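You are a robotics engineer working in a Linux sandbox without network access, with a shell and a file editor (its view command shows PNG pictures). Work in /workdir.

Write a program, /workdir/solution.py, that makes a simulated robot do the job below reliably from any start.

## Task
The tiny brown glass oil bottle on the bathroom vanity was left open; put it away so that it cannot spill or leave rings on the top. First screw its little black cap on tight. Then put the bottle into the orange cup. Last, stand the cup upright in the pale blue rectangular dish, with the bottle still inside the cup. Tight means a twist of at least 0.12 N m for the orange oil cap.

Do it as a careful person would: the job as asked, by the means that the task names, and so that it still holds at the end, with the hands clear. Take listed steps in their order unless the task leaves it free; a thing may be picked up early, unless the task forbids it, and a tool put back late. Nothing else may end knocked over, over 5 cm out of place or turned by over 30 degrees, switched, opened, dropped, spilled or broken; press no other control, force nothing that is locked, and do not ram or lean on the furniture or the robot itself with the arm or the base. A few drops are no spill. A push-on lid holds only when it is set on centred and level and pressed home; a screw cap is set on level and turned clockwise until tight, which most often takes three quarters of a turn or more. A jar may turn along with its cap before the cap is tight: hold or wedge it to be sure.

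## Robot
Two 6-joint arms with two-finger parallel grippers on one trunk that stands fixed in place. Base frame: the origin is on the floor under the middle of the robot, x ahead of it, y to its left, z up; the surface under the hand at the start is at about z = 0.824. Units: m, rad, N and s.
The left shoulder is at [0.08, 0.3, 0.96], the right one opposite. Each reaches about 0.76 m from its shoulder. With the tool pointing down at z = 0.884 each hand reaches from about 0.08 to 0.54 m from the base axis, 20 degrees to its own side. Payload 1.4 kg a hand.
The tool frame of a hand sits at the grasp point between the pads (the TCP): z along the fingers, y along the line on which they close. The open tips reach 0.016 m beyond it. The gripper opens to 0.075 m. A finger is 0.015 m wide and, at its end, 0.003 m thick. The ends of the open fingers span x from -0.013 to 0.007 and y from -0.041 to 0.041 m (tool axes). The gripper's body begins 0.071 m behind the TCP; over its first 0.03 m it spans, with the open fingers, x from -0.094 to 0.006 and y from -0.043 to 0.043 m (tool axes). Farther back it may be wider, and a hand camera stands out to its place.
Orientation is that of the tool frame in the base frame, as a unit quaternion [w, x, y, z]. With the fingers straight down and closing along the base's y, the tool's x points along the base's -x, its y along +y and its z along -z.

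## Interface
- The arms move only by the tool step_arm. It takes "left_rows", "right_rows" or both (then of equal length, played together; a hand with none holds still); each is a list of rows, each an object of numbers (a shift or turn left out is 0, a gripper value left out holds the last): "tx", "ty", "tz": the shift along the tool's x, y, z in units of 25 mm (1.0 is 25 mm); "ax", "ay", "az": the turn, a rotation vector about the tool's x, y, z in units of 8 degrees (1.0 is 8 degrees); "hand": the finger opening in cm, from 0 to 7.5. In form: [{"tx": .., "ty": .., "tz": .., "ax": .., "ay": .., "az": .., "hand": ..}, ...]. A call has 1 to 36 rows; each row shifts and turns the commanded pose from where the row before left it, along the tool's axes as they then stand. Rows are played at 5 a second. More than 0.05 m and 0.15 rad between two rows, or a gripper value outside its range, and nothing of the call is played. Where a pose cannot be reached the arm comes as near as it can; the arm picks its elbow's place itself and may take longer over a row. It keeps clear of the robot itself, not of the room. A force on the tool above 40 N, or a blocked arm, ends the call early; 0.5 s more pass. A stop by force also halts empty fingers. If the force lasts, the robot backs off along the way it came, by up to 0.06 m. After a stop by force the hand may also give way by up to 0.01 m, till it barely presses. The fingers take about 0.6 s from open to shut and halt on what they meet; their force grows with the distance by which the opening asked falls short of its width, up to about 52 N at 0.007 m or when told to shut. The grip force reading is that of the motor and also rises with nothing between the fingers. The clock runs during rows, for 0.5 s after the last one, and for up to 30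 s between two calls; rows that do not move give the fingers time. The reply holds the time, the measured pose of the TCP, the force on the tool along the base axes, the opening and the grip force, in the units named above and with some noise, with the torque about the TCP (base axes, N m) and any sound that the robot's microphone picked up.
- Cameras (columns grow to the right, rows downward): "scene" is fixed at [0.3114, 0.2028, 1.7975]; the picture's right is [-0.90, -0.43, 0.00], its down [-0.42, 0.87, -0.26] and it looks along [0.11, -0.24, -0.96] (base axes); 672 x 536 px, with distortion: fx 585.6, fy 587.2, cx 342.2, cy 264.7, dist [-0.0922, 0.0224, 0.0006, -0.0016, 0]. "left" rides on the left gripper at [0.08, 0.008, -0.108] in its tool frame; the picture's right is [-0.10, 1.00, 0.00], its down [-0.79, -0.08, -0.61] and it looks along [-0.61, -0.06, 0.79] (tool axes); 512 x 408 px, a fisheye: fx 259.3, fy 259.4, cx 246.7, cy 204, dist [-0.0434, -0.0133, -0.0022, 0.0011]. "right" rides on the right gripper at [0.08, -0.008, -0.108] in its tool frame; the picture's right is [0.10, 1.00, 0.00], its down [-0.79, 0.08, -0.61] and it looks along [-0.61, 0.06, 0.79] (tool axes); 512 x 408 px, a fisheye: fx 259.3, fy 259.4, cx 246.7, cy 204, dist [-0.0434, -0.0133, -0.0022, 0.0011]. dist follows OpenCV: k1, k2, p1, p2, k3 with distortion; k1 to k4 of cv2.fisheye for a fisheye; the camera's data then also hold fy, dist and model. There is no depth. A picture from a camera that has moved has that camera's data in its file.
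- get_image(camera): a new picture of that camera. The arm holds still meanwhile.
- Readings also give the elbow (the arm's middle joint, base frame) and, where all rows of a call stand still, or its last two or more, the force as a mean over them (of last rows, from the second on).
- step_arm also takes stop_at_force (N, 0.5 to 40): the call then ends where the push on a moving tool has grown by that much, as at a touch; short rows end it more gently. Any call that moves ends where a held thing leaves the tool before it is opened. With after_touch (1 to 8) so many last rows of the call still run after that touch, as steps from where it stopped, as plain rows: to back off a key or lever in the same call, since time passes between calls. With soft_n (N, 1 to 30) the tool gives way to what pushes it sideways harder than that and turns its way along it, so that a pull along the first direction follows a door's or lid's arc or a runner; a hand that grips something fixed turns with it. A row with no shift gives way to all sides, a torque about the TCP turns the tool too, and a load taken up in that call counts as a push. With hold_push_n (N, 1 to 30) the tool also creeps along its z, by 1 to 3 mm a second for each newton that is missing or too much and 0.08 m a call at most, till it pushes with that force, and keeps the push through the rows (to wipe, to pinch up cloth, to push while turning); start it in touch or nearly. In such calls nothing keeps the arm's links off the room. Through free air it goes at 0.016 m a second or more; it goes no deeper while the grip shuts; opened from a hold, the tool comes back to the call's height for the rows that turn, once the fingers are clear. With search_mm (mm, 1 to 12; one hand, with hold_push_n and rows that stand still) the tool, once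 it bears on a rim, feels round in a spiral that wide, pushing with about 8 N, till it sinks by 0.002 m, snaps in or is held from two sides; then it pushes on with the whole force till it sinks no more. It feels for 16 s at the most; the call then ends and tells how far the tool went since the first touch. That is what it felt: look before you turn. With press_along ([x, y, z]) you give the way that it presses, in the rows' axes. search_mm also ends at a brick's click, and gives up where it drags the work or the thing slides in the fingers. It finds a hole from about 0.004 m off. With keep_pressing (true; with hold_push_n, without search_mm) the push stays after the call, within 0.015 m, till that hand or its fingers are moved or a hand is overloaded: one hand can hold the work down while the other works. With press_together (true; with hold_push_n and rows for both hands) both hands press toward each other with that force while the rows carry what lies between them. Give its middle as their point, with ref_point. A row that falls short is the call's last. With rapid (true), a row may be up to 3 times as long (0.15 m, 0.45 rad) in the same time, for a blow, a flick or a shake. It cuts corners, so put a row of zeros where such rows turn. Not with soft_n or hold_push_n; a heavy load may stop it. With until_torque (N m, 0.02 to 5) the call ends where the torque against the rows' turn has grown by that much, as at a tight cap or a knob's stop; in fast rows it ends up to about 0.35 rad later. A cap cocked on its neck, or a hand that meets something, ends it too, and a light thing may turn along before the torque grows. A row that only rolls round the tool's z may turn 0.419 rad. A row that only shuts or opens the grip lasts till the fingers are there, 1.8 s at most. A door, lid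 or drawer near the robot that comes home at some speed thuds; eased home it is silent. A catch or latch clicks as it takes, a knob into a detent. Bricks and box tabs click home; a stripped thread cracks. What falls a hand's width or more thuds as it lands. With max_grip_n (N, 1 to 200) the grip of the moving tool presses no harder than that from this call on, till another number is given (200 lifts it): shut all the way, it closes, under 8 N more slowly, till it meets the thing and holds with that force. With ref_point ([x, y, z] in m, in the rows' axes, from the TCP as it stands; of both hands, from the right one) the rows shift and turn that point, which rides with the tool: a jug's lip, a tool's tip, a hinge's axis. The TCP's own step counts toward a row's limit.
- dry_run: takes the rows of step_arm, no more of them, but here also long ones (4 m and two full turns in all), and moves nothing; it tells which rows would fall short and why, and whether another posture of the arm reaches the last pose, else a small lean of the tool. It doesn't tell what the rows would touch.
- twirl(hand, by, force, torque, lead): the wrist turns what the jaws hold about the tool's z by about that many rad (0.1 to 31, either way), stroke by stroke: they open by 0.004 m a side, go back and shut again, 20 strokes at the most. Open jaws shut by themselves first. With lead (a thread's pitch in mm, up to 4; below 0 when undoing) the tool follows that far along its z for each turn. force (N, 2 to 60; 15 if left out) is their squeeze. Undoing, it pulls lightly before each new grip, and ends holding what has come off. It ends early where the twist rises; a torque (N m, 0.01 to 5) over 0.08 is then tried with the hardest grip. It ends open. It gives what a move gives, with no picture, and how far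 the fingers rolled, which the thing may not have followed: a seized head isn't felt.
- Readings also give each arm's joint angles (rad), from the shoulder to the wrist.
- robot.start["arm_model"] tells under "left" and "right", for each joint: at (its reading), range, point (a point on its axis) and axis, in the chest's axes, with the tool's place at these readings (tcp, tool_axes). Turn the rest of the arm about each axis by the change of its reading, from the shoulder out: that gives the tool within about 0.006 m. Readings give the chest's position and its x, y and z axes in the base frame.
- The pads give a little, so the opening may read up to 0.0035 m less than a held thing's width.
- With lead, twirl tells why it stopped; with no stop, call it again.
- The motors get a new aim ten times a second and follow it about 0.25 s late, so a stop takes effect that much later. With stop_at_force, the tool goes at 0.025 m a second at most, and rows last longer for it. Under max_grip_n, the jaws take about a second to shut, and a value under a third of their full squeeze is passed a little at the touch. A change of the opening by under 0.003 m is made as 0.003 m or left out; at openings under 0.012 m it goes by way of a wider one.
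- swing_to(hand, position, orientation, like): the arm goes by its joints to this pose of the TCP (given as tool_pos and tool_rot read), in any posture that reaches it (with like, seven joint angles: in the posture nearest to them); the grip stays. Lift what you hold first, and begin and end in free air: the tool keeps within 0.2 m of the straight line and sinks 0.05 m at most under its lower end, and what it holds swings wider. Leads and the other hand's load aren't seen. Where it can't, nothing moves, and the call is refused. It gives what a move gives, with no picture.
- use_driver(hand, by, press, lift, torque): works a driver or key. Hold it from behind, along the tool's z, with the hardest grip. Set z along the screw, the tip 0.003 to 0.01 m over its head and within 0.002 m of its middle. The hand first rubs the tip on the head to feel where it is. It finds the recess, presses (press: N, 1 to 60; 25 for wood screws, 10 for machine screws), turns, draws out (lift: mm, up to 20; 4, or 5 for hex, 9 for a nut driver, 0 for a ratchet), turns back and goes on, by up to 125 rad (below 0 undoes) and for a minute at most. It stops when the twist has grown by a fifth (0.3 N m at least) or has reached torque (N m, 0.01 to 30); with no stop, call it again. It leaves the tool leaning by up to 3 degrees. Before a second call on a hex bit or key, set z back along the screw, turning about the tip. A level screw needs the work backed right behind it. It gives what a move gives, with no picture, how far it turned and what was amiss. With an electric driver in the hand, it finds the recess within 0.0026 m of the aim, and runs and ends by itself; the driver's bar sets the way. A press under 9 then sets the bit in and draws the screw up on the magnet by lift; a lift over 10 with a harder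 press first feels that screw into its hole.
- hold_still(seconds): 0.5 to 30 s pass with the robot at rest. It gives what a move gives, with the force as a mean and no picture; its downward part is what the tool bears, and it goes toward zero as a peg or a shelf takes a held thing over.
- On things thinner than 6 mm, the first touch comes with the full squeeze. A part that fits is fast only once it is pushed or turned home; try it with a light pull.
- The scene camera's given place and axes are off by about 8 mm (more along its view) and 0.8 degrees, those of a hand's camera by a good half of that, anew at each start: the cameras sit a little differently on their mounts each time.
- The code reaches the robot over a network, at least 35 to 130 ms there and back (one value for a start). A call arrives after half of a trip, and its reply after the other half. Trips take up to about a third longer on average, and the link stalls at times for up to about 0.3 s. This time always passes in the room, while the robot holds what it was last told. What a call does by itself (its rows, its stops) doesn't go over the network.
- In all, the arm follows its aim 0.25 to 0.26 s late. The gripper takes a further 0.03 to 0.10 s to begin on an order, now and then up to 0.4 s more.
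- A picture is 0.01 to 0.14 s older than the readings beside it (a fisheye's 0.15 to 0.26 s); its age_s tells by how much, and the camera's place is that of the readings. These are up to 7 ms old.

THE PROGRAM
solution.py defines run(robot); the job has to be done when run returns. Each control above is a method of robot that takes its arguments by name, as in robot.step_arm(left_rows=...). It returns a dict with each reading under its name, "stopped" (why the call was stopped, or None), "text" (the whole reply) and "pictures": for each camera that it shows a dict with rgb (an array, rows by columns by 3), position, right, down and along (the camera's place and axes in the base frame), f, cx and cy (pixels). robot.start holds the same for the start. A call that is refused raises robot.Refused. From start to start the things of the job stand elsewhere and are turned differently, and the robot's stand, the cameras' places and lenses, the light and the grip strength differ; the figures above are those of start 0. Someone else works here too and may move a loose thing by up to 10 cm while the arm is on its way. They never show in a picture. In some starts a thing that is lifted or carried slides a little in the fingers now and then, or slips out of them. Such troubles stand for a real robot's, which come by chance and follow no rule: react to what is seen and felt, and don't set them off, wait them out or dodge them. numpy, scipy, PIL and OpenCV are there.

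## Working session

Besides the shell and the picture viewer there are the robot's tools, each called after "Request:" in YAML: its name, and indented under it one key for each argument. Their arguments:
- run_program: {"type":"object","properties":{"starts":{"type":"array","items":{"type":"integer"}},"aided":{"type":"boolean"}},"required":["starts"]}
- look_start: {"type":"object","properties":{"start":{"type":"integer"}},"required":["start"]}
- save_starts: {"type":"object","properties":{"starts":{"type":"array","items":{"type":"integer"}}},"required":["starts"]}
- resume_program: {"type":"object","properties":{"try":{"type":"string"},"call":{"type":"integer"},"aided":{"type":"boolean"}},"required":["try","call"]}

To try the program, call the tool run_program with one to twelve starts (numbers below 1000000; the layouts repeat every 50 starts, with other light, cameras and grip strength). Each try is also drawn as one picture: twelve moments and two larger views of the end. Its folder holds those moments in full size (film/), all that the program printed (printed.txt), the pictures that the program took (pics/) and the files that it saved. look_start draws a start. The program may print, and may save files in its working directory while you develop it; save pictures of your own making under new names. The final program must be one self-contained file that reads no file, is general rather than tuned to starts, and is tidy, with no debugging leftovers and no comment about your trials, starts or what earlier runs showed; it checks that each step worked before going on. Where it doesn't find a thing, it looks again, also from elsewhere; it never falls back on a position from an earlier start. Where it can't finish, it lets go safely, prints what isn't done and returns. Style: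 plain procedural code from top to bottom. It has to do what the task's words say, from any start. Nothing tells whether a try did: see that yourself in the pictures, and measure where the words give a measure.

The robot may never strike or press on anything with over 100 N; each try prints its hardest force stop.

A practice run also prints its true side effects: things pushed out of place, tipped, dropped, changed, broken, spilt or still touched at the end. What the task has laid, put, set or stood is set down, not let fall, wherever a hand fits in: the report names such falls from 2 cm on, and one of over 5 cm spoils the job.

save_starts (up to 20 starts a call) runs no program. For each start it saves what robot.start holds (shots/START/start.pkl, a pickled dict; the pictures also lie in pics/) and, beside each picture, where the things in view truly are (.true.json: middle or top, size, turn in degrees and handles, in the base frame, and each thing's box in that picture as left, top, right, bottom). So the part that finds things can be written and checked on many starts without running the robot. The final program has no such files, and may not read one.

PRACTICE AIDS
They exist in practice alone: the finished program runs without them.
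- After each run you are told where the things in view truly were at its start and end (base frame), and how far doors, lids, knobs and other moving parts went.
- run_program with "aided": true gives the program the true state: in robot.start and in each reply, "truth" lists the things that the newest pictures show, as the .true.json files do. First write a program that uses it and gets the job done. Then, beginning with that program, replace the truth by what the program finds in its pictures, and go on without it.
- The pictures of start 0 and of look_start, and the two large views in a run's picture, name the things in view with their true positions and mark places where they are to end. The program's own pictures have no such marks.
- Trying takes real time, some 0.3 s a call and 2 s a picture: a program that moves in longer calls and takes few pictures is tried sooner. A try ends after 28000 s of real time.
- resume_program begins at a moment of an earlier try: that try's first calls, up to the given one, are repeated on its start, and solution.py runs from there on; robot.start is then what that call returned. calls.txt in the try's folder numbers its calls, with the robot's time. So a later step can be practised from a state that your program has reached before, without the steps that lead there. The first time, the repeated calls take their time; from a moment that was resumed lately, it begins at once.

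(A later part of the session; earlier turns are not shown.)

```bash
cd /workdir && mkdir -p tools view && cat > tools/summ.py <<'E'
import pickle,json,glob,os,numpy as np
ss=sorted(int(x) for x in os.listdir('shots'))
for s in ss:
    d=pickle.load(open(f'shots/{s}/start.pkl','rb'))
    T={}
    for c in ['scene','left','right']:
        for t in json.load(open(f'shots/{s}/pics/000_{c}.true.json'))['things']: T.setdefault(t['name'],t)
    print(s,'L',d['left_tool_pos'],'R',d['right_tool_pos'],'cam',d['pictures']['scene']['position'],d['pictures']['scene']['f'])
    for n,t in T.items():
        if any(k in n for k in ['oil','cup','soap dish']): print('    ',n,t['centre'],t.get('size'),t.get('yaw'),t.get('foot_top_z'))
    print('    ',[n for n in T if not any(k in n for k in ['oil','cup','soap dish'])])
E
python tools/summ.py
cat > tools/mont.py <<'E'
import sys,cv2,numpy as np
def mont(ims,cols,out,scale=1.0):
    ims=[cv2.resize(i,None,fx=scale,fy=scale,interpolation=cv2.INTER_AREA if scale<1 else cv2.INTER_CUBIC) for i in ims]
    h=max(i.shape[0] for i in ims);w=max(i.shape[1] for i in ims)
    rows=(len(ims)+cols-1)//cols
    M=np.zeros((rows*h,cols*w,3),np.uint8)
    for k,i in enumerate(ims):
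        M[k//cols*h:k//cols*h+i.shape[0],k%cols*w:k%cols*w+i.shape[1]]=i
    cv2.imwrite(out,M)
if __name__=='__main__':
    out=sys.argv[1];cols=int(sys.argv[2]);sc=float(sys.argv[3])
    ims=[]
    for f in sys.argv[4:]:
        i=cv2.imread(f); cv2.putText(i,f[-30:],(5,15),0,0.5,(0,255,255),1); ims.append(i)
    mont(ims,cols,out,sc)
E
python tools/mont.py view/a.png 3 1 shots/{0,1,2,3,4,5}/pics/000_scene.png;python tools/mont.py view/b.png 3 1 shots/{6,7,8,9,10,11}/pics/000_scene.png
```

```text
0 L [0.3982, 0.3017, 0.8859] R [0.3897, -0.2234, 0.8856] cam [0.3114 0.2028 1.7975] 585.6
     orange oil bottle [0.431, -0.066, 0.858] [0.028, 0.028, 0.059] -34.0 [0.829, 0.888]
     orange cup [0.508, 0.092, 0.872] [0.068, 0.066, 0.085] -11.0 [0.829, 0.914]
     soap dish [0.441, -0.208, 0.839] [0.13, 0.09, 0.02] -143.0 [0.829, 0.849]
     orange oil cap [0.608, 0.17, 0.837] [0.019, 0.019, 0.016] -45.0 [0.829, 0.845]
     ['curling iron switch', 'curling iron', 'water spray trigger', 'hair dryer cord', 'curling iron cord', 'curling iron clamp', 'water spray bottle', 'glass ring dish', 'fuchsia lipstick', 'fuchsia lipstick cap', 'beard wash bottle', 'beard wash pump']
1 L [0.3969, 0.2992, 0.8861] R [0.3885, -0.2237, 0.8851] cam [0.2464 0.1433 1.8007] 625.1
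     orange oil bottle [0.352, -0.044, 0.858] [0.028, 0.028, 0.059] 175.0 [0.829, 0.888]
     orange cup [0.521, 0.117, 0.872] [0.068, 0.066, 0.085] 128.0 [0.829, 0.914]
     soap dish [0.445, -0.2, 0.839] [0.13, 0.09, 0.02] 28.0 [0.829, 0.849]
     coil hair tie [0.366, -0.429, 0.974] [0.055, 0.049, 0.011] 35.0 [0.969, 0.979]
     orange oil cap [0.608, 0.17, 0.837] [0.019, 0.019, 0.016] -45.0 [0.829, 0.845]
     ['curling iron switch', 'curling iron', 'water spray trigger', 'hair dryer cord', 'curling iron cord', 'curling iron clamp', 'water spray bottle', 'glass ring dish', 'fuchsia lipstick', 'fuchsia lipstick cap', 'beard wash bottle']
2 L [0.3979, 0.2994, 0.8849] R [0.3885, -0.2223, 0.8846] cam [0.1976 0.0488 1.7783] 581.4
     orange oil bottle [0.482, 0.067, 0.858] [0.028, 0.028, 0.059] -41.0 [0.829, 0.888]
     orange cup [0.588, 0.168, 0.872] [0.068, 0.066, 0.085] -129.0 [0.829, 0.914]
     soap dish [0.414, -0.088, 0.839] [0.13, 0.09, 0.02] -136.0 [0.829, 0.849]
     coil hair tie [0.401, -0.394, 0.974] [0.055, 0.049, 0.011] 35.0 [0.969, 0.979]
     orange oil cap [0.643, 0.205, 0.837] [0.019, 0.019, 0.016] -45.0 [0.829, 0.845]
     toilet flush lever [0.439, -0.482, 0.728] None None None
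     ['curling iron', 'hair dryer cord', 'curling iron clamp', 'curling iron cord', 'water spray trigger', 'fuchsia lipstick', 'glass ring dish', 'water spray bottle', 'fuchsia lipstick cap']
3 L [0.3994, 0.2997, 0.8858] R [0.3062, -0.3003, 0.8843] cam [0.1486 0.0747 1.7816] 659.8
     orange oil bottle [0.501, 0.004, 0.858] [0.028, 0.028, 0.059] -57.0 [0.829, 0.888]
     orange cup [0.573, 0.093, 0.872] [0.068, 0.066, 0.085] 149.0 [0.829, 0.914]
     soap dish [0.492, -0.191, 0.839] [0.13, 0.09, 0.02] 132.0 [0.829, 0.849]
     coil hair tie [0.436, -0.429, 0.974] [0.055, 0.049, 0.011] 35.0 [0.969, 0.979]
     orange oil cap [0.679, 0.17, 0.837] [0.019, 0.019, 0.016] -45.0 [0.829, 0.845]
     toilet flush lever [0.474, -0.518, 0.728] None None None
     ['curling iron switch', 'hair dryer cord', 'fuchsia lipstick', 'fuchsia lipstick cap', 'curling iron', 'glass ring dish', 'curling iron clamp', 'curling iron cord', 'black claw clip']
4 L [0.3996, 0.2984, 0.8858] R [0.3083, -0.3005, 0.8845] cam [0.2798 0.1566 1.8562] 653.9
     orange oil bottle [0.554, 0.054, 0.858] [0.028, 0.028, 0.059] 148.0 [0.829, 0.888]
     orange cup [0.618, 0.151, 0.872] [0.068, 0.066, 0.085] 47.0 [0.829, 0.914]
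     soap dish [0.462, -0.082, 0.839] [0.13, 0.09, 0.02] -78.0 [0.829, 0.849]
     coil hair tie [0.472, -0.394, 0.974] [0.055, 0.049, 0.011] 35.0 [0.969, 0.979]
     toilet flush lever [0.51, -0.482, 0.728] None None None
     orange oil cap [0.714, 0.205, 0.837] [0.019, 0.019, 0.016] -45.0 [0.829, 0.845]
     ['hair dryer cord', 'curling iron switch', 'fuchsia lipstick', 'fuchsia lipstick cap', 'glass ring dish', 'curling iron', 'curling iron clamp', 'black claw clip', 'curling iron cord']
5 L [0.3973, 0.3011, 0.8852] R [0.3876, -0.2233, 0.8846] cam [0.2839 0.1608 1.7871] 597.5
     orange oil bottle [0.444, -0.065, 0.858] [0.028, 0.028, 0.059] -31.0 [0.829, 0.888]
     orange cup [0.568, 0.161, 0.872] [0.068, 0.066, 0.085] -103.0 [0.829, 0.914]
     soap dish [0.489, -0.187, 0.839] [0.13, 0.09, 0.02] -56.0 [0.829, 0.849]
     coil hair tie [0.401, -0.394, 0.974] [0.055, 0.049, 0.011] 35.0 [0.969, 0.979]
     orange oil cap [0.643, 0.205, 0.837] [0.019, 0.019, 0.016] -45.0 [0.829, 0.845]
     toilet flush lever [0.439, -0.482, 0.728] None None None
     ['curling iron', 'hair dryer cord', 'curling iron clamp', 'curling iron cord', 'water spray trigger', 'fuchsia lipstick', 'glass ring dish', 'water spray bottle', 'fuchsia lipstick cap']
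6 L [0.3927, 0.3, 0.8917] R [0.3873, -0.2219, 0.8855] cam [ 0.1983 -0.1161  1.7525] 492.0
     orange oil bottle [0.479, -0.008, 0.858] [0.028, 0.028, 0.059] -96.0 [0.829, 0.888]
     orange cup [0.583, 0.16, 0.872] [0.068, 0.066, 0.085] -162.0 [0.829, 0.914]
     soap dish [0.464, -0.147, 0.839] [0.13, 0.09, 0.02] 108.0 [0.829, 0.849]
     coil hair tie [0.401, -0.394, 0.974] [0.055, 0.049, 0.011] 35.0 [0.969, 0.979]
     orange oil cap [0.643, 0.205, 0.837] [0.019, 0.019, 0.016] -45.0 [0.829, 0.845]
     ['curling iron switch', 'curling iron', 'hair dryer cord', 'curling iron clamp', 'curling iron cord', 'water spray trigger', 'fuchsia lipstick', 'glass ring dish', 'water spray bottle', 'fuchsia lipstick cap']
7 L [0.398, 0.3037, 0.886] R [0.3885, -0.2243, 0.8845] cam [0.5516 0.0813 1.8046] 506.4
     orange oil bottle [0.442, -0.067, 0.858] [0.028, 0.028, 0.059] -141.0 [0.829, 0.888]
     orange cup [0.513, 0.098, 0.872] [0.068, 0.066, 0.085] 37.0 [0.829, 0.914]
     soap dish [0.482, -0.181, 0.839] [0.13, 0.09, 0.02] -36.0 [0.829, 0.849]
     coil hair tie [0.401, -0.394, 0.974] [0.055, 0.049, 0.011] 35.0 [0.969, 0.979]
     orange oil cap [0.643, 0.205, 0.837] [0.019, 0.019, 0.016] -45.0 [0.829, 0.845]
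     toilet flush lever [0.439, -0.482, 0.728] None None None
     ['curling iron', 'hair dryer cord', 'curling iron clamp', 'curling iron cord', 'water spray trigger', 'fuchsia lipstick', 'glass ring dish', 'water spray bottle', 'fuchsia lipstick cap']
8 L [0.3935, 0.2997, 0.8916] R [0.3895, -0.2242, 0.8842] cam [0.247  0.1093 1.7864] 621.6
     orange oil bottle [0.426, 0.025, 0.858] [0.028, 0.028, 0.059] -172.0 [0.829, 0.888]
     orange cup [0.588, 0.168, 0.872] [0.068, 0.066, 0.085] -145.0 [0.829, 0.914]
     soap dish [0.428, -0.125, 0.839] [0.13, 0.09, 0.02] -19.0 [0.829, 0.849]
     coil hair tie [0.401, -0.394, 0.974] [0.055, 0.049, 0.011] 35.0 [0.969, 0.979]
     orange oil cap [0.643, 0.205, 0.837] [0.019, 0.019, 0.016] -45.0 [0.829, 0.845]
     toilet flush lever [0.439, -0.482, 0.728] None None None
     ['curling iron', 'hair dryer cord', 'curling iron clamp', 'curling iron cord', 'water spray trigger', 'fuchsia lipstick', 'glass ring dish', 'water spray bottle', 'fuchsia lipstick cap']
9 L [0.3978, 0.2997, 0.8854] R [0.389, -0.2242, 0.8845] cam [ 0.163  -0.0206  1.7503] 593.7
     orange oil bottle [0.487, 0.098, 0.858] [0.028, 0.028, 0.059] -126.0 [0.829, 0.888]
     orange cup [0.553, 0.134, 0.872] [0.068, 0.066, 0.085] 44.0 [0.829, 0.914]
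     soap dish [0.491, -0.143, 0.839] [0.13, 0.09, 0.02] -44.0 [0.829, 0.849]
     coil hair tie [0.401, -0.394, 0.974] [0.055, 0.049, 0.011] 35.0 [0.969, 0.979]
     orange oil cap [0.643, 0.205, 0.837] [0.019, 0.019, 0.016] -45.0 [0.829, 0.845]
     toilet flush lever [0.439, -0.482, 0.728] None None None
     ['curling iron', 'hair dryer cord', 'curling iron clamp', 'curling iron cord', 'water spray trigger', 'fuchsia lipstick', 'glass ring dish', 'water spray bottle', 'fuchsia lipstick cap', 'beard wash bottle']
10 L [0.3972, 0.3009, 0.8852] R [0.3889, -0.2239, 0.8844] cam [ 0.2486 -0.1652  1.7655] 486.7
     orange oil bottle [0.448, -0.025, 0.858] [0.028, 0.028, 0.059] -117.0 [0.829, 0.888]
     orange cup [0.573, 0.156, 0.872] [0.068, 0.066, 0.085] -83.0 [0.829, 0.914]
     soap dish [0.457, -0.164, 0.839] [0.13, 0.09, 0.02] 138.0 [0.829, 0.849]
     coil hair tie [0.401, -0.394, 0.974] [0.055, 0.049, 0.011] 35.0 [0.969, 0.979]
     orange oil cap [0.643, 0.205, 0.837] [0.019, 0.019, 0.016] -45.0 [0.829, 0.845]
     toilet flush lever [0.439, -0.482, 0.728] None None None
     ['curling iron', 'hair dryer cord', 'curling iron clamp', 'curling iron cord', 'water spray trigger', 'fuchsia lipstick', 'glass ring dish', 'water spray bottle', 'fuchsia lipstick cap']
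11 L [0.3989, 0.2996, 0.8851] R [0.3876, -0.2244, 0.8843] cam [0.5337 0.2379 1.772 ] 528.4
     orange oil bottle [0.462, 0.076, 0.858] [0.028, 0.028, 0.059] 173.0 [0.829, 0.888]
     orange cup [0.573, 0.165, 0.872] [0.068, 0.066, 0.085] 149.0 [0.829, 0.914]
     soap dish [0.495, -0.17, 0.839] [0.13, 0.09, 0.02] -45.0 [0.829, 0.849]
     orange oil cap [0.643, 0.205, 0.837] [0.019, 0.019, 0.016] -45.0 [0.829, 0.845]
     coil hair tie [0.393, -0.495, 0.974] [0.055, 0.049, 0.011] -5.0 [0.969, 0.979]
     toilet flush lever [0.439, -0.482, 0.728] None None None
     ['curling iron', 'hair dryer cord', 'curling iron clamp', 'curling iron cord', 'water spray trigger', 'fuchsia lipstick', 'glass ring dish', 'water spray bottle', 'fuchsia lipstick cap']
12 L [0.3981, 0.2974, 0.886] R [0.3882, -0.2222, 0.8846] cam [0.2695 0.1022 1.782 ] 629.8
     orange oil bottle [0.388, -0.002, 0.858] [0.028, 0.028, 0.059] 43.0 [0.829, 0.888]
     orange cup [0.503, 0.081, 0.872] [0.068, 0.066, 0.085] -47.0 [0.829, 0.914]
     soap dish [0.45, -0.136, 0.839] [0.13, 0.09, 0.02] 46.0 [0.829, 0.849]
     coil hair tie [0.401, -0.394, 0.974] [0.055, 0.049, 0.011] 35.0 [0.969, 0.979]
     orange oil cap [0.643, 0.205, 0.837] [0.019, 0.019, 0.016] -45.0 [0.829, 0.845]
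     toilet flush lever [0.439, -0.482, 0.728] None None None
     ['curling iron', 'hair dryer cord', 'curling iron clamp', 'curling iron cord', 'water spray trigger', 'fuchsia lipstick', 'glass ring dish', 'water spray bottle', 'fuchsia lipstick cap']
13 L [0.3974, 0.2987, 0.8865] R [0.3894, -0.2214, 0.8853] cam [0.2212 0.0648 1.773 ] 655.5
     orange oil bottle [0.435, 0.052, 0.858] [0.028, 0.028, 0.059] 103.0 [0.829, 0.888]
     orange cup [0.506, 0.083, 0.872] [0.068, 0.066, 0.085] 40.0 [0.829, 0.914]
     soap dish [0.453, -0.141, 0.839] [0.13, 0.09, 0.02] -53.0 [0.829, 0.849]
     coil hair tie [0.401, -0.394, 0.974] [0.055, 0.049, 0.011] 35.0 [0.969, 0.979]
     orange oil cap [0.643, 0.205, 0.837] [0.019, 0.019, 0.016] -45.0 [0.829, 0.845]
     toilet flush lever [0.439, -0.482, 0.728] None None None
     ['curling iron', 'hair dryer cord', 'curling iron clamp', 'curling iron cord', 'water spray trigger', 'glass ring dish', 'water spray bottle', 'beard wash bottle', 'beard wash pump']
14 L [0.3967, 0.2997, 0.8853] R [0.3068, -0.2987, 0.8846] cam [0.1799 0.0219 1.7962] 659.8
     orange oil bottle [0.474, -0.062, 0.858] [0.028, 0.028, 0.059] 163.0 [0.829, 0.888]
     orange cup [0.526, 0.054, 0.872] [0.068, 0.066, 0.085] 54.0 [0.829, 0.914]
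     soap dish [0.524, -0.223, 0.839] [0.13, 0.09, 0.02] -65.0 [0.829, 0.849]
     coil hair tie [0.436, -0.429, 0.974] [0.055, 0.049, 0.011] 35.0 [0.969, 0.979]
     orange oil cap [0.679, 0.17, 0.837] [0.019, 0.019, 0.016] -45.0 [0.829, 0.845]
     toilet flush lever [0.474, -0.518, 0.728] None None None
     ['hair dryer cord', 'fuchsia lipstick', 'curling iron', 'glass ring dish', 'curling iron clamp', 'curling iron cord', 'water spray trigger', 'water spray bottle']
15 L [0.3995, 0.3032, 0.8851] R [0.3848, -0.2248, 0.884] cam [0.2991 0.0443 1.7924] 592.2
     orange oil bottle [0.409, -0.007, 0.858] [0.028, 0.028, 0.059] 116.0 [0.829, 0.888]
     orange cup [0.493, 0.093, 0.872] [0.068, 0.066, 0.085] -37.0 [0.829, 0.914]
     soap dish [0.441, -0.137, 0.839] [0.13, 0.09, 0.02] 129.0 [0.829, 0.849]
     coil hair tie [0.401, -0.394, 0.974] [0.055, 0.049, 0.011] 35.0 [0.969, 0.979]
     orange oil cap [0.643, 0.205, 0.837] [0.019, 0.019, 0.016] -45.0 [0.829, 0.845]
     toilet flush lever [0.439, -0.482, 0.728] None None None
     ['curling iron', 'hair dryer cord', 'curling iron clamp', 'curling iron cord', 'water spray trigger', 'fuchsia lipstick', 'glass ring dish', 'water spray bottle', 'fuchsia lipstick cap']
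16 L [0.3981, 0.3029, 0.8856] R [0.3896, -0.2239, 0.8845] cam [ 0.4132 -0.0493  1.8093] 594.3
     orange oil bottle [0.433, 0.032, 0.858] [0.028, 0.028, 0.059] -151.0 [0.829, 0.888]
     orange cup [0.515, 0.1, 0.872] [0.068, 0.066, 0.085] 13.0 [0.829, 0.914]
     soap dish [0.471, -0.164, 0.839] [0.13, 0.09, 0.02] -29.0 [0.829, 0.849]
     orange oil cap [0.643, 0.205, 0.837] [0.019, 0.019, 0.016] -45.0 [0.829, 0.845]
     toilet flush lever [0.439, -0.482, 0.728] None None None
     ['curling iron', 'hair dryer cord', 'curling iron clamp', 'curling iron cord', 'water spray trigger', 'water spray bottle', 'beard wash bottle', 'beard wash pump', 'cold sink handle', 'curling iron plug', 'sink stopper']
17 L [0.3975, 0.303, 0.8841] R [0.388, -0.2243, 0.884] cam [0.2979 0.0725 1.7991] 659.8
     orange oil bottle [0.455, 0.02, 0.858] [0.028, 0.028, 0.059] -30.0 [0.829, 0.888]
     orange cup [0.543, 0.124, 0.872] [0.068, 0.066, 0.085] 141.0 [0.829, 0.914]
     soap dish [0.424, -0.115, 0.839] [0.13, 0.09, 0.02] -122.0 [0.829, 0.849]
     coil hair tie [0.401, -0.394, 0.974] [0.055, 0.049, 0.011] 35.0 [0.969, 0.979]
     orange oil cap [0.643, 0.205, 0.837] [0.019, 0.019, 0.016] -45.0 [0.829, 0.845]
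     toilet flush lever [0.439, -0.482, 0.728] None None None
     ['curling iron', 'hair dryer cord', 'curling iron clamp', 'curling iron cord', 'water spray trigger', 'fuchsia lipstick', 'glass ring dish', 'water spray bottle', 'beard wash bottle']
18 L [0.3974, 0.3029, 0.8854] R [0.388, -0.2243, 0.8845] cam [0.335  0.0978 1.8022] 593.2
     orange oil bottle [0.486, 0.033, 0.858] [0.028, 0.028, 0.059] 46.0 [0.829, 0.888]
     orange cup [0.524, 0.108, 0.872] [0.068, 0.066, 0.085] -32.0 [0.829, 0.914]
     soap dish [0.474, -0.167, 0.839] [0.13, 0.09, 0.02] 123.0 [0.829, 0.849]
     coil hair tie [0.401, -0.394, 0.974] [0.055, 0.049, 0.011] 35.0 [0.969, 0.979]
     orange oil cap [0.643, 0.205, 0.837] [0.019, 0.019, 0.016] -45.0 [0.829, 0.845]
     toilet flush lever [0.439, -0.482, 0.728] None None None
     ['curling iron', 'hair dryer cord', 'curling iron clamp', 'curling iron cord', 'water spray trigger', 'fuchsia lipstick', 'glass ring dish', 'water spray bottle', 'fuchsia lipstick cap']
19 L [0.3998, 0.3005, 0.8943] R [0.3888, -0.2238, 0.8838] cam [0.5707 0.1407 1.772 ] 495.3
     orange oil bottle [0.386, 0.004, 0.858] [0.028, 0.028, 0.059] -107.0 [0.829, 0.888]
     orange cup [0.566, 0.153, 0.872] [0.068, 0.066, 0.085] 83.0 [0.829, 0.914]
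     soap dish [0.456, -0.115, 0.839] [0.13, 0.09, 0.02] 136.0 [0.829, 0.849]
     coil hair tie [0.401, -0.394, 0.974] [0.055, 0.049, 0.011] 35.0 [0.969, 0.979]
     orange oil cap [0.643, 0.205, 0.837] [0.019, 0.019, 0.016] -45.0 [0.829, 0.845]
     toilet flush lever [0.439, -0.482, 0.728] None None None
     ['curling iron', 'hair dryer cord', 'curling iron clamp', 'curling iron cord', 'water spray trigger', 'fuchsia lipstick', 'glass ring dish', 'water spray bottle', 'fuchsia lipstick cap']
20 L [0.3976, 0.2977, 0.8866] R [0.388, -0.2219, 0.8846] cam [0.6159 0.2329 1.7571] 528.5
     orange oil bottle [0.486, 0.008, 0.858] [0.028, 0.028, 0.059] 39.0 [0.829, 0.888]
     orange cup [0.52, 0.101, 0.872] [0.068, 0.066, 0.085] -51.0 [0.829, 0.914]
     soap dish [0.477, -0.173, 0.839] [0.13, 0.09, 0.02] 111.0 [0.829, 0.849]
     coil hair tie [0.401, -0.394, 0.974] [0.055, 0.049, 0.011] 35.0 [0.969, 0.979]
     orange oil cap [0.643, 0.205, 0.837] [0.019, 0.019, 0.016] -45.0 [0.829, 0.845]
     toilet flush lever [0.439, -0.482, 0.728] None None None
     ['curling iron', 'hair dryer cord', 'curling iron clamp', 'curling iron cord', 'water spray trigger', 'fuchsia lipstick', 'glass ring dish', 'water spray bottle', 'fuchsia lipstick cap']
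21 L [0.3973, 0.3016, 0.8849] R [0.3985, -0.2999, 0.884] cam [0.6981 0.132  1.7935] 568.3
     orange oil bottle [0.447, -0.064, 0.858] [0.028, 0.028, 0.059] -122.0 [0.829, 0.888]
     orange cup [0.53, 0.048, 0.872] [0.068, 0.066, 0.085] 150.0 [0.829, 0.914]
     soap dish [0.482, -0.26, 0.839] [0.13, 0.09, 0.02] -38.0 [0.829, 0.849]
     coil hair tie [0.401, -0.465, 0.974] [0.055, 0.049, 0.011] 35.0 [0.969, 0.979]
     toilet flush lever [0.439, -0.553, 0.728] None None None
     orange oil cap [0.643, 0.134, 0.837] [0.019, 0.019, 0.016] -45.0 [0.829, 0.845]
     ['curling iron', 'hair dryer cord', 'curling iron clamp', 'curling iron cord', 'water spray trigger', 'glass ring dish', 'fuchsia lipstick', 'water spray bottle', 'fuchsia lipstick cap']
22 L [0.3975, 0.298, 0.8861] R [0.3877, -0.2219, 0.8843] cam [0.6232 0.1085 1.7838] 524.9
     orange oil bottle [0.445, -0.063, 0.858] [0.028, 0.028, 0.059] 110.0 [0.829, 0.888]
     orange cup [0.55, 0.137, 0.872] [0.068, 0.066, 0.085] -114.0 [0.829, 0.914]
     soap dish [0.481, -0.182, 0.839] [0.13, 0.09, 0.02] -40.0 [0.829, 0.849]
     coil hair tie [0.401, -0.394, 0.974] [0.055, 0.049, 0.011] 35.0 [0.969, 0.979]
     orange oil cap [0.643, 0.205, 0.837] [0.019, 0.019, 0.016] -45.0 [0.829, 0.845]
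     toilet flush lever [0.439, -0.482, 0.728] None None None
     ['curling iron', 'hair dryer cord', 'curling iron clamp', 'curling iron cord', 'water spray trigger', 'fuchsia lipstick', 'glass ring dish', 'water spray bottle', 'fuchsia lipstick cap']
23 L [0.3971, 0.3001, 0.8854] R [0.3887, -0.2206, 0.8846] cam [0.22   0.1352 1.769 ] 616.8
     orange oil bottle [0.447, -0.003, 0.858] [0.028, 0.028, 0.059] 141.0 [0.829, 0.888]
     orange cup [0.585, 0.165, 0.872] [0.068, 0.066, 0.085] 140.0 [0.829, 0.914]
     soap dish [0.473, -0.158, 0.839] [0.13, 0.09, 0.02] -7.0 [0.829, 0.849]
     coil hair tie [0.401, -0.394, 0.974] [0.055, 0.049, 0.011] 35.0 [0.969, 0.979]
     orange oil cap [0.643, 0.205, 0.837] [0.019, 0.019, 0.016] -45.0 [0.829, 0.845]
     toilet flush lever [0.439, -0.482, 0.728] None None None
     ['curling iron', 'hair dryer cord', 'curling iron clamp', 'curling iron cord', 'water spray trigger', 'fuchsia lipstick', 'glass ring dish', 'water spray bottle', 'fuchsia lipstick cap']
24 L [0.3938, 0.3007, 0.8917] R [0.385, -0.2247, 0.8844] cam [ 0.2757 -0.1794  1.7597] 530.2
     orange oil bottle [0.407, -0.021, 0.858] [0.028, 0.028, 0.059] 14.0 [0.829, 0.888]
     orange cup [0.564, 0.157, 0.872] [0.068, 0.066, 0.085] -19.0 [0.829, 0.914]
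     soap dish [0.459, -0.152, 0.839] [0.13, 0.09, 0.02] 57.0 [0.829, 0.849]
     coil hair tie [0.401, -0.394, 0.974] [0.055, 0.049, 0.011] 35.0 [0.969, 0.979]
     orange oil cap [0.643, 0.205, 0.837] [0.019, 0.019, 0.016] -45.0 [0.829, 0.845]
     toilet flush lever [0.439, -0.482, 0.728] None None None
     ['curling iron switch', 'curling iron', 'hair dryer cord', 'curling iron clamp', 'curling iron cord', 'water spray trigger', 'glass ring dish', 'water spray bottle', 'beard wash bottle']
25 L [0.3975, 0.3002, 0.8865] R [0.3894, -0.2205, 0.8851] cam [0.4686 0.1727 1.7963] 535.0
     orange oil bottle [0.438, 0.02, 0.858] [0.028, 0.028, 0.059] 121.0 [0.829, 0.888]
     orange cup [0.537, 0.132, 0.872] [0.068, 0.066, 0.085] -69.0 [0.829, 0.914]
     soap dish [0.484, -0.172, 0.839] [0.13, 0.09, 0.02] -173.0 [0.829, 0.849]
     coil hair tie [0.401, -0.394, 0.974] [0.055, 0.049, 0.011] 35.0 [0.969, 0.979]
     orange oil cap [0.643, 0.205, 0.837] [0.019, 0.019, 0.016] -45.0 [0.829, 0.845]
     toilet flush lever [0.439, -0.482, 0.728] None None None
     ['curling iron', 'hair dryer cord', 'curling iron clamp', 'curling iron cord', 'water spray trigger', 'fuchsia lipstick', 'glass ring dish', 'water spray bottle', 'fuchsia lipstick cap']
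26 L [0.3976, 0.2996, 0.8856] R [0.3065, -0.3001, 0.8843] cam [ 0.1974 -0.1238  1.8115] 509.6
     orange oil bottle [0.533, 0.048, 0.858] [0.028, 0.028, 0.059] -37.0 [0.829, 0.888]
     orange cup [0.578, 0.11, 0.872] [0.068, 0.066, 0.085] 48.0 [0.829, 0.914]
     soap dish [0.52, -0.129, 0.839] [0.13, 0.09, 0.02] 142.0 [0.829, 0.849]
     coil hair tie [0.472, -0.394, 0.974] [0.055, 0.049, 0.011] 35.0 [0.969, 0.979]
     toilet flush lever [0.51, -0.482, 0.728] None None None
     orange oil cap [0.714, 0.205, 0.837] [0.019, 0.019, 0.016] -45.0 [0.829, 0.845]
     ['hair dryer cord', 'curling iron switch', 'fuchsia lipstick', 'fuchsia lipstick cap', 'glass ring dish', 'curling iron', 'curling iron clamp', 'black claw clip', 'curling iron cord']
27 L [0.398, 0.2997, 0.8856] R [0.3873, -0.2215, 0.8843] cam [ 0.4896 -0.0842  1.8141] 601.0
     orange oil bottle [0.433, 0.054, 0.858] [0.028, 0.028, 0.059] 17.0 [0.829, 0.888]
     orange cup [0.557, 0.154, 0.872] [0.068, 0.066, 0.085] 33.0 [0.829, 0.914]
     soap dish [0.482, -0.183, 0.839] [0.13, 0.09, 0.02] 153.0 [0.829, 0.849]
     coil hair tie [0.401, -0.394, 0.974] [0.055, 0.049, 0.011] 35.0 [0.969, 0.979]
     orange oil cap [0.643, 0.205, 0.837] [0.019, 0.019, 0.016] -45.0 [0.829, 0.845]
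     toilet flush lever [0.439, -0.482, 0.728] None None None
     ['curling iron switch', 'curling iron', 'hair dryer cord', 'curling iron clamp', 'curling iron cord', 'water spray trigger', 'glass ring dish', 'water spray bottle', 'beard wash bottle']
28 L [0.3982, 0.2971, 0.885] R [0.388, -0.2241, 0.8844] cam [0.1787 0.2237 1.7321] 605.3
     orange oil bottle [0.4, -0.009, 0.858] [0.028, 0.028, 0.059] 120.0 [0.829, 0.888]
     orange cup [0.578, 0.169, 0.872] [0.068, 0.066, 0.085] 48.0 [0.829, 0.914]
     soap dish [0.449, -0.115, 0.839] [0.13, 0.09, 0.02] 127.0 [0.829, 0.849]
     coil hair tie [0.401, -0.394, 0.974] [0.055, 0.049, 0.011] 35.0 [0.969, 0.979]
     orange oil cap [0.643, 0.205, 0.837] [0.019, 0.019, 0.016] -45.0 [0.829, 0.845]
     toilet flush lever [0.439, -0.482, 0.728] None None None
     ['curling iron', 'hair dryer cord', 'curling iron clamp', 'curling iron cord', 'water spray trigger', 'glass ring dish', 'water spray bottle', 'fuchsia lipstick cap']
29 L [0.3968, 0.3014, 0.8847] R [0.3976, -0.3007, 0.8832] cam [ 0.3648 -0.1708  1.8358] 616.2
     orange oil bottle [0.459, -0.013, 0.858] [0.028, 0.028, 0.059] -84.0 [0.829, 0.888]
     orange cup [0.541, 0.043, 0.872] [0.068, 0.066, 0.085] 32.0 [0.829, 0.914]
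     soap dish [0.477, -0.228, 0.839] [0.13, 0.09, 0.02] -80.0 [0.829, 0.849]
     toilet flush lever [0.439, -0.553, 0.728] None None None
     orange oil cap [0.643, 0.134, 0.837] [0.019, 0.019, 0.016] -45.0 [0.829, 0.845]
     ['curling iron', 'hair dryer cord', 'curling iron clamp', 'curling iron cord', 'water spray trigger', 'glass ring dish', 'water spray bottle', 'beard wash bottle', 'beard wash pump', 'cold sink handle', 'curling iron plug']
```

View /workdir/view/a.png

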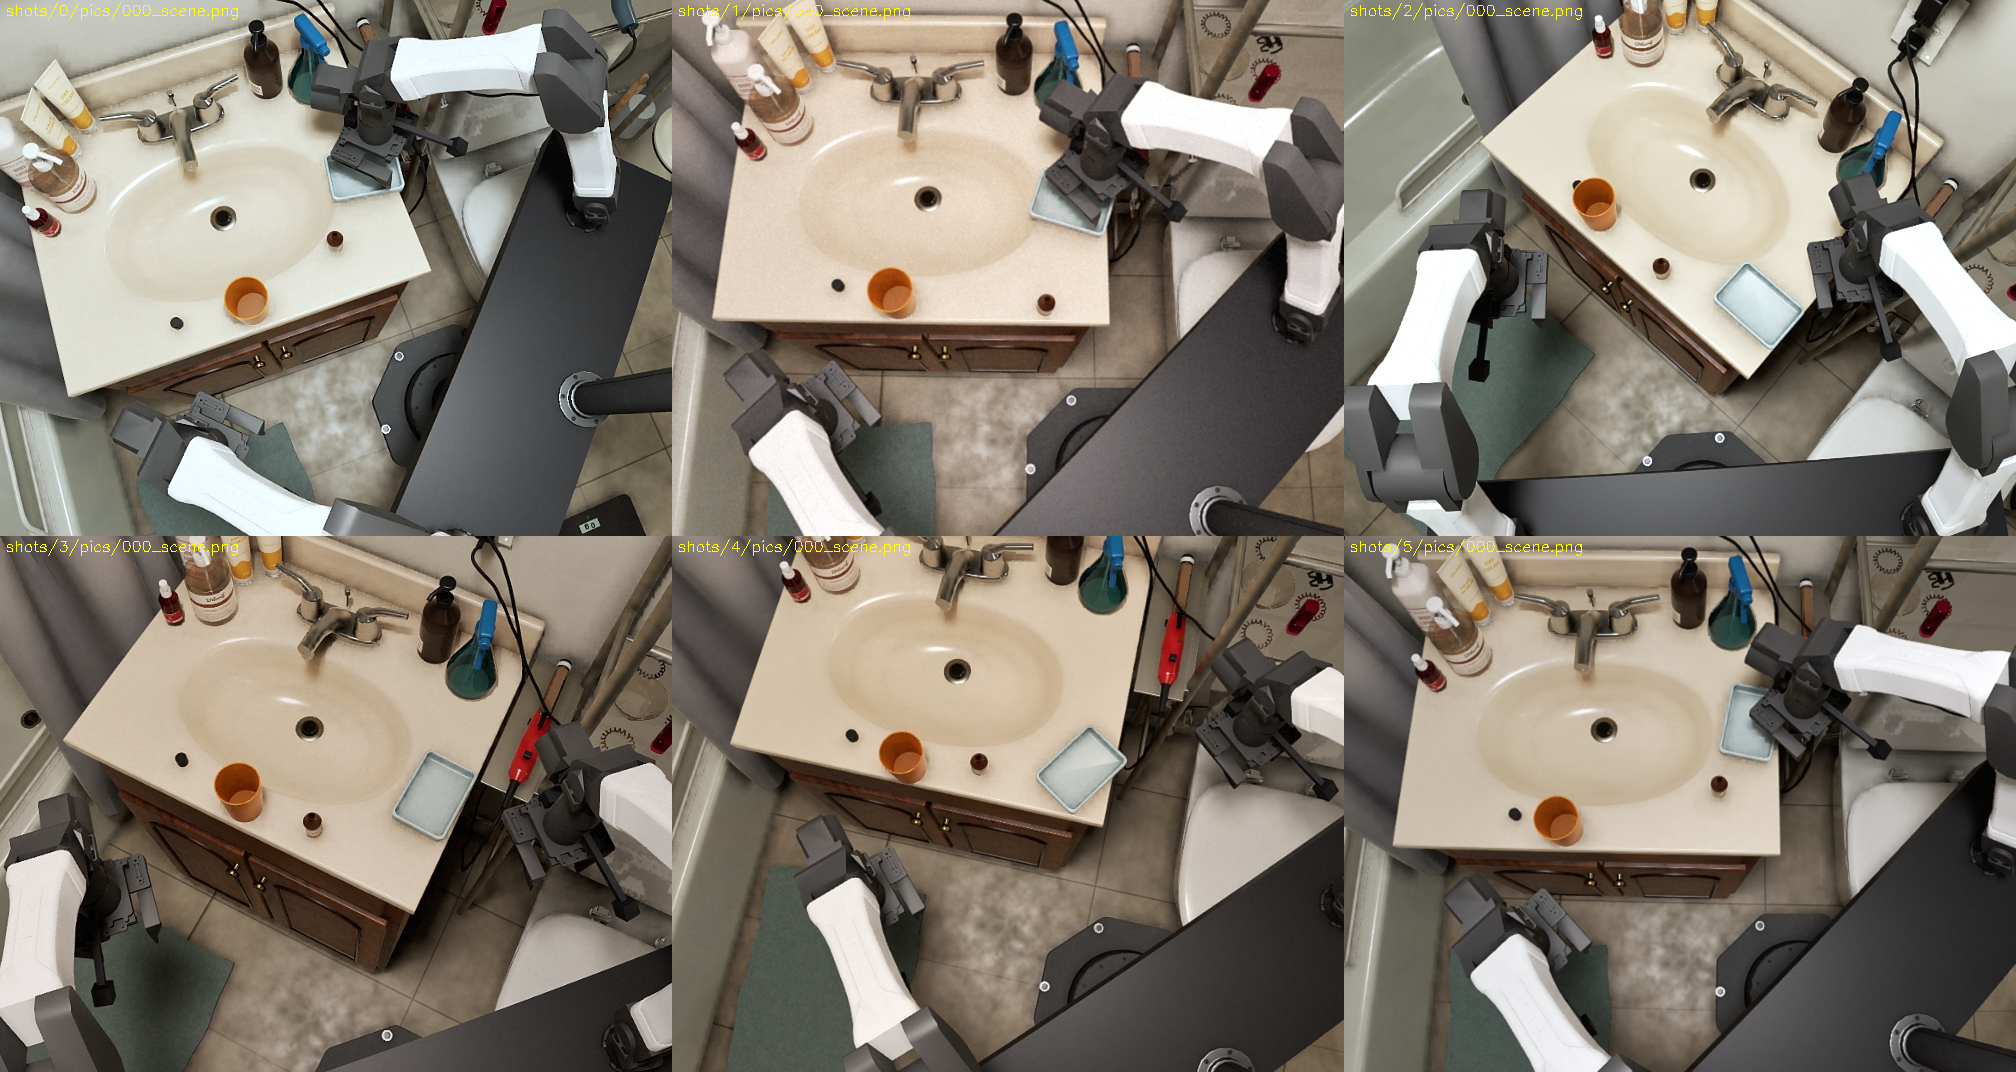

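View /workdir/view/b.png

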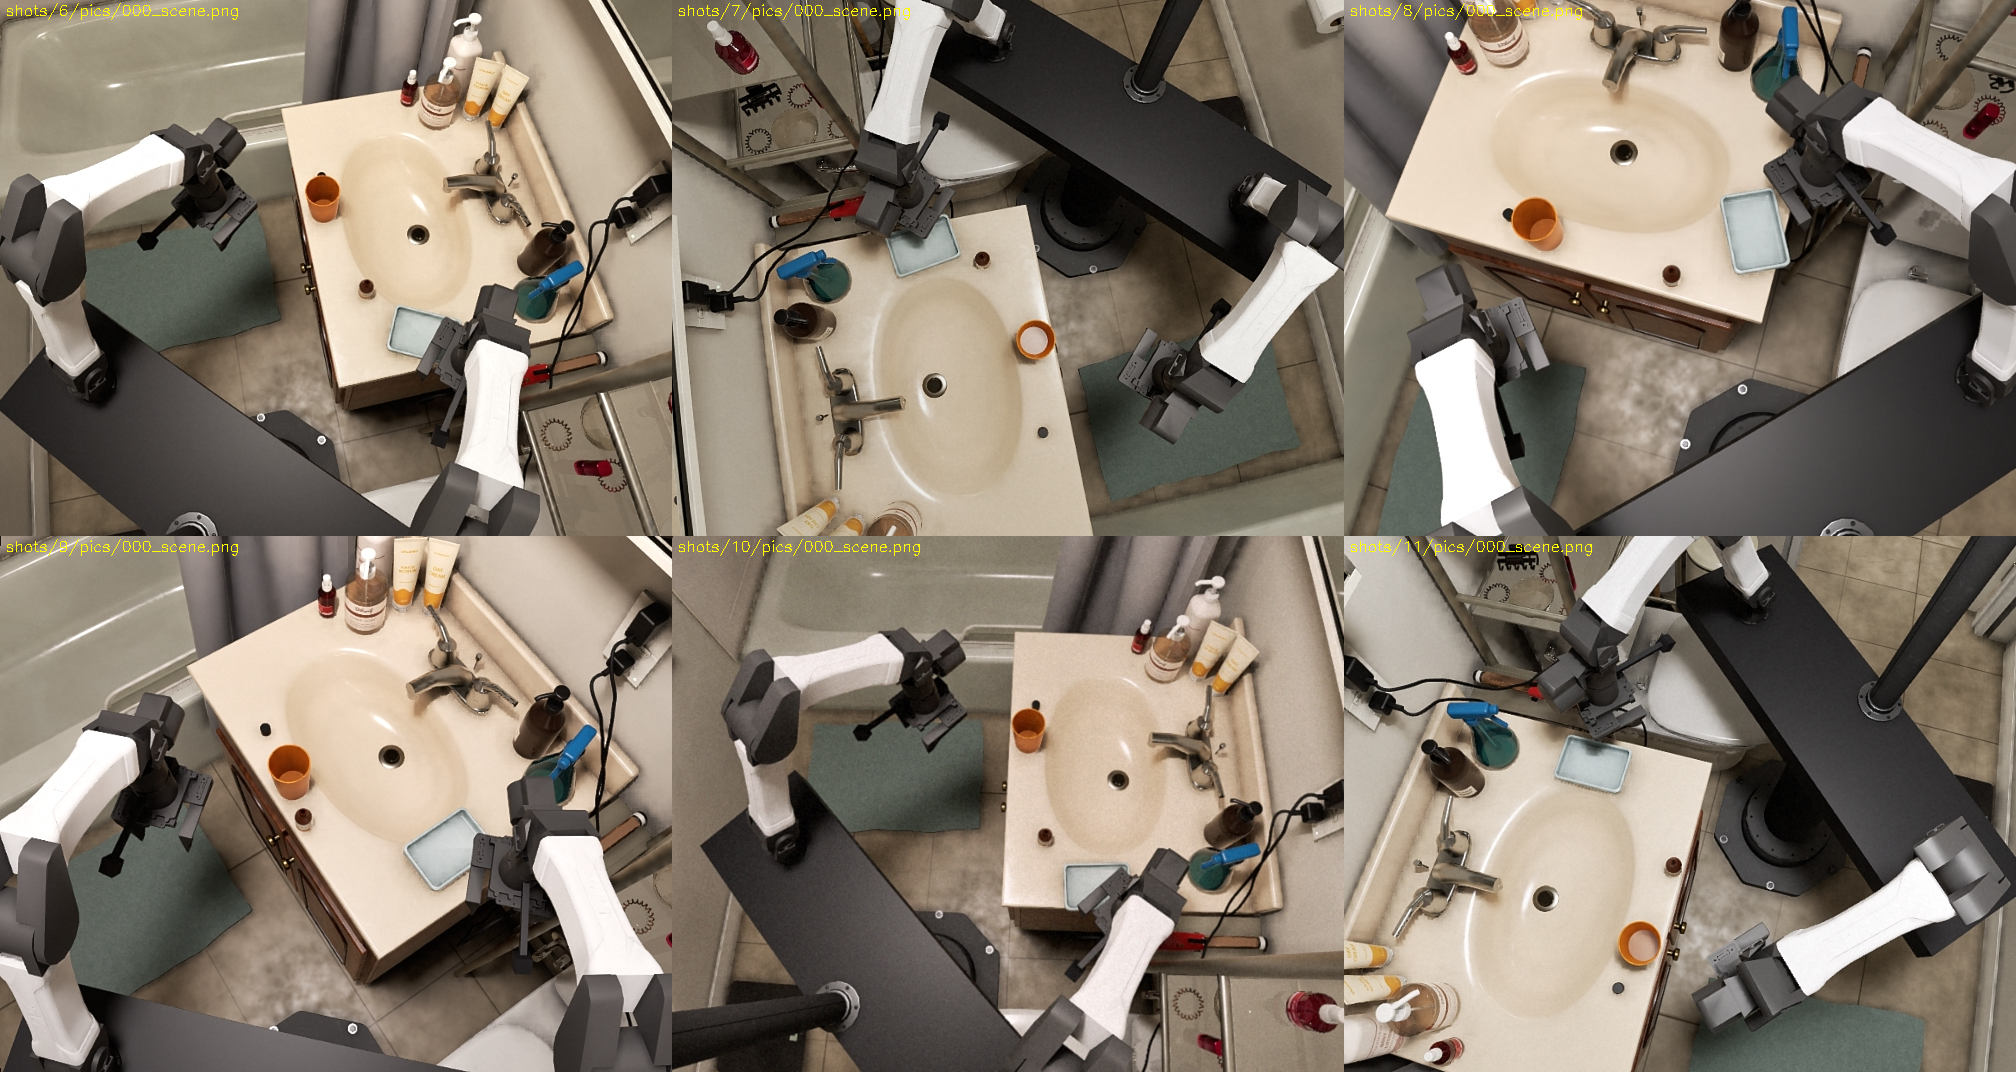

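```bash
cd /workdir
cat > tools/kin.py <<'E'
import numpy as np,pickle
from scipy.spatial.transform import Rotation as Rot
from scipy.optimize import least_squares
def rotv(v): return Rot.from_rotvec(v).as_matrix()
class Arm:
    def __init__(s,start,side):
        m=start['arm_model'][side]; k=[0,1,3,4,5,6]
        s.at=np.array(m['at'])[k]; s.rng=np.array(m['range'])[k]; s.pt=np.array(m['point'])[k]; s.ax=np.array(m['axis'])[k]
        s.ax/=np.linalg.norm(s.ax,axis=1)[:,None]
        s.tcp=np.array(m['tcp']); s.R=np.array(m['tool_axes']).T; s.c=np.array(start['chest position'])
    def fk(s,q,full=False):
        R=np.eye(3);t=np.zeros(3);P=[];A=[]
        for i in range(6):
            P.append(R@s.pt[i]+t+s.c);A.append(R@s.ax[i])
            Ri=rotv(s.ax[i]*(q[i]-s.at[i])); t=t+R@(s.pt[i]-Ri@s.pt[i]); R=R@Ri
        if full: return R@s.tcp+t+s.c,R@s.R,np.array(P),np.array(A)
        return R@s.tcp+t+s.c,R@s.R
    def ik(s,p,R,q0=None,n=60):
        q=s.at.copy() if q0 is None else np.array(q0,float)
        for it in range(n):
            pp,RR,P,A=s.fk(q,True)
            e=np.r_[p-pp,0.2*Rot.from_matrix(R@RR.T).as_rotvec()]
            if np.linalg.norm(e)<1e-5: break
            J=np.vstack([np.cross(A,pp-P).T,0.2*A.T])
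            d=J.T@np.linalg.solve(J@J.T+1e-5*np.eye(6),e)
            d*=min(1,0.4/np.abs(d).max())
            q=np.clip(q+d,s.rng[:,0],s.rng[:,1])
        return q,np.linalg.norm(e)
def tool(az,tilt,roll=0):
    # z points along azimuth az, tilted from straight down by tilt
    R0=np.diag([-1.,1,-1])
    return rotv([0,0,az])@rotv([0,-tilt,0])@R0@rotv([0,0,roll])
E
python - <<'E'
import sys; sys.path.insert(0,'tools')
from kin import *
d=pickle.load(open('shots/0/start.pkl','rb'))
L=Arm(d,'left')
print(tool(0,0.5))
for z in [0.84,0.885,0.91,0.96]:
  for roll in [0,90]:
    out=[]
    for tilt in [0,10,20,30,40,50,60,70,90]:
        q=None;best=None;first=None
        for r in np.arange(0.2,0.85,0.005):
            q2,e=L.ik(np.array([0.06+r,0.3,z]),tool(0,np.radians(tilt),np.radians(roll)),q if q is not None else L.at+np.array([0,0,0,0,0,0]))
            if e<1e-3:
                best=r;q=q2
                if first is None: first=r
            elif best: break
        out.append(f'{tilt}:{first:.2f}-{best:.3f}')
    print(z,roll,' '.join(out))
E
```

```text
[[-0.87758256  0.          0.47942554]
 [ 0.          1.          0.        ]
 [-0.47942554  0.         -0.87758256]]
0.84 0 0:0.20-0.475 10:0.20-0.520 20:0.20-0.560 30:0.20-0.605 40:0.20-0.645 50:0.23-0.685 60:0.29-0.720 70:0.32-0.745 90:0.54-0.770
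0.84 90 0:0.20-0.520 10:0.20-0.560 20:0.20-0.605 30:0.20-0.645 40:0.22-0.685 50:0.28-0.715 60:0.31-0.740 70:0.38-0.755 90:0.56-0.760
0.885 0 0:0.20-0.460 10:0.20-0.505 20:0.20-0.550 30:0.20-0.595 40:0.20-0.635 50:0.20-0.680 60:0.23-0.715 70:0.30-0.745 90:0.49-0.775
0.885 90 0:0.20-0.500 10:0.20-0.550 20:0.20-0.595 30:0.20-0.635 40:0.20-0.675 50:0.20-0.710 60:0.30-0.740 70:0.33-0.760 90:0.53-0.770
0.91 0 0:0.20-0.445 10:0.20-0.495 20:0.20-0.540 30:0.20-0.585 40:0.20-0.630 50:0.20-0.670 60:0.20-0.710 70:0.28-0.740 90:0.45-0.775
0.91 90 0:0.20-0.485 10:0.20-0.540 20:0.20-0.585 30:0.20-0.630 40:0.20-0.670 50:0.20-0.705 60:0.27-0.735 70:0.32-0.760 90:0.51-0.770
0.96 0 0:0.20-0.405 10:0.20-0.465 20:0.20-0.515 30:0.20-0.565 40:0.20-0.610 50:0.20-0.655 60:0.20-0.695 70:0.20-0.730 90:0.34-0.775
0.96 90 0:0.20-0.450 10:0.20-0.515 20:0.20-0.565 30:0.20-0.610 40:0.20-0.655 50:0.20-0.695 60:0.20-0.725 70:0.20-0.750 90:0.43-0.775
```

```bash
cd /workdir && mkdir -p exp && cat > exp/lib.py <<'E'
import numpy as np, pickle, cv2, time
from scipy.spatial.transform import Rotation as Rot
np.set_printoptions(precision=4,suppress=True,linewidth=200)
def rotv(v): return Rot.from_rotvec(v).as_matrix()
def logr(R): return Rot.from_matrix(R).as_rotvec()
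def q2R(q): return Rot.from_quat([q[1],q[2],q[3],q[0]]).as_matrix()
def R2q(R):
    q=Rot.from_matrix(R).as_quat(); return [float(q[3]),float(q[0]),float(q[1]),float(q[2])]
def tool(az,tilt,roll=0):
    az,tilt,roll=np.radians([az,tilt,roll])
    return rotv([0,0,az])@rotv([0,-tilt,0])@np.diag([-1.,1,-1])@rotv([0,0,roll])
class Bot:
    def __init__(s,robot):
        s.r=robot; s.last=robot.start; s.log=[('start',{},robot.start)]; s.truth={}
        s.cmd={h:s.pose(h) for h in ['left','right']}
        s.note(robot.start)
    def note(s,r):
        for t in r.get('truth',[]) or []:
            s.truth[t['name']]=t
    def call(s,name,**k):
        r=getattr(s.r,name)(**k)
        s.log.append((name,k,r))
        if 'left_tool_pos' in r: s.last=r
        s.note(r)
        return r
    def save(s):
        pickle.dump(s.log,open('log.pkl','wb'))
    def pose(s,h): return np.array(s.last[h+'_tool_pos']),q2R(s.last[h+'_tool_rot'])
    def rows(s,h,p,R,step=0.03,ang=0.12,hand=None,n=None):
        p0,R0=s.cmd[h]; w=logr(R0.T@R)
        if n is None: n=max(1,int(np.ceil(max(np.linalg.norm(p-p0)/step,np.linalg.norm(w)/ang))))
        out=[]
        for i in range(n):
            d=(R0@rotv(w*i/n)).T@(p-p0)/n/0.025; a=np.degrees(w/n)/8
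            r=dict(zip(['tx','ty','tz','ax','ay','az'],map(float,np.r_[d,a])))
            if hand is not None: r['hand']=hand*100
            out.append(r)
        s.cmd[h]=(np.array(p,float),R)
        return out
    def move(s,h,p,R=None,step=0.03,ang=0.12,hand=None,**k):
        if R is None: R=s.cmd[h][1]
        rows=s.rows(h,np.array(p,float),R,step,ang,hand)
        for i in range(0,len(rows),36):
            r=s.call('step_arm',**{h+'_rows':rows[i:i+36]},**k)
            if r['stopped']: print('STOP',r['stopped']); break
        return r
    def grip(s,h,w,n=1,**k):
        return s.call('step_arm',**{h+'_rows':[{'hand':w*100}]*n},**k)
    def show(s,h,tag=''):
        p,R=s.pose(h); pc,Rc=s.cmd[h]
        print(tag,h,'t',s.last['time'],'p',p,'err mm',np.round((p-pc)*1e3,1),'deg',np.round(np.degrees(logr(R@Rc.T)),2),'F',s.last[h+'_wrist_force'],'T',s.last[h+'_ft_torque'],'w',s.last[h+'_width'],s.last[h+'_finger_force'],'q',s.last[h+'_joint angles'])
    def pic(s,c): return s.call('get_image',camera=c)
def run(robot):
    b=Bot(robot)
    try: main(b)
    finally: b.save()
E
cat > exp/e1.py <<'E'
def main(b):
    print({k:v for k,v in b.r.start.items() if k not in('pictures','text','arm_model')})
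    print([x for x in dir(b.r) if not x.startswith('_')])
    h='left'
    p,R=b.cmd[h]
    r=b.move(h,p+[0,0,0.1],tool(0,20)); print(r['text'], list(r.keys()), list(r['pictures'].keys()))
    b.show(h)
    for i in range(3):
        b.call('step_arm',left_rows=[{}]*2); b.show(h,'zero')
    for i in range(5):
        b.move(h,b.cmd[h][0]+[0.001,0,0]); b.show(h,'+x1')
    for i in range(8):
        b.move(h,b.cmd[h][0]+[-0.001,0,0]); b.show(h,'-x1')
    for i in range(8):
        b.move(h,b.cmd[h][0]+[0,0.001,0]); b.show(h,'+y1')
    for i in range(8):
        b.move(h,b.cmd[h][0]+[0,-0.001,0]); b.show(h,'-y1')
    for i in range(8):
        b.move(h,b.cmd[h][0]+[0,0,-0.001]); b.show(h,'-z1')
    for i in range(8):
        b.move(h,b.cmd[h][0]+[0,0,0.001]); b.show(h,'+z1')
    h='right'
    b.move(h,[0.36,-0.2,0.98],tool(30,20)); b.show(h)
    r=b.pic('scene'); print(r['text'],list(r.keys()))
    b.move(h,[0.40,-0.09,0.94],tool(40,30)); b.show(h); b.pic('right')
    b.move(h,[0.38,-0.11,0.88],tool(40,55)); b.show(h); b.pic('right')
    b.move(h,[0.41,-0.085,0.87],tool(40,55)); b.show(h); b.pic('right'); b.pic('scene')
    b.move(h,[0.36,-0.13,0.90],tool(40,55)); b.show(h)
    h='left'
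    b.move(h,[0.55,0.22,0.96],tool(-20,35)); b.show(h); b.pic('left')
    b.move(h,[0.575,0.195,0.89],tool(-30,35)); b.show(h); b.pic('left')
    b.move(h,[0.595,0.18,0.865],tool(-30,35)); b.show(h); b.pic('left'); b.pic('scene')
    b.move(h,[0.55,0.22,0.96],tool(-20,35)); b.show(h)
    b.grip(h,0.0); b.pic('left')
    b.grip(h,0.03); b.pic('left')
E
cat exp/lib.py exp/e1.py > solution.py
```

```text
(no output)
```

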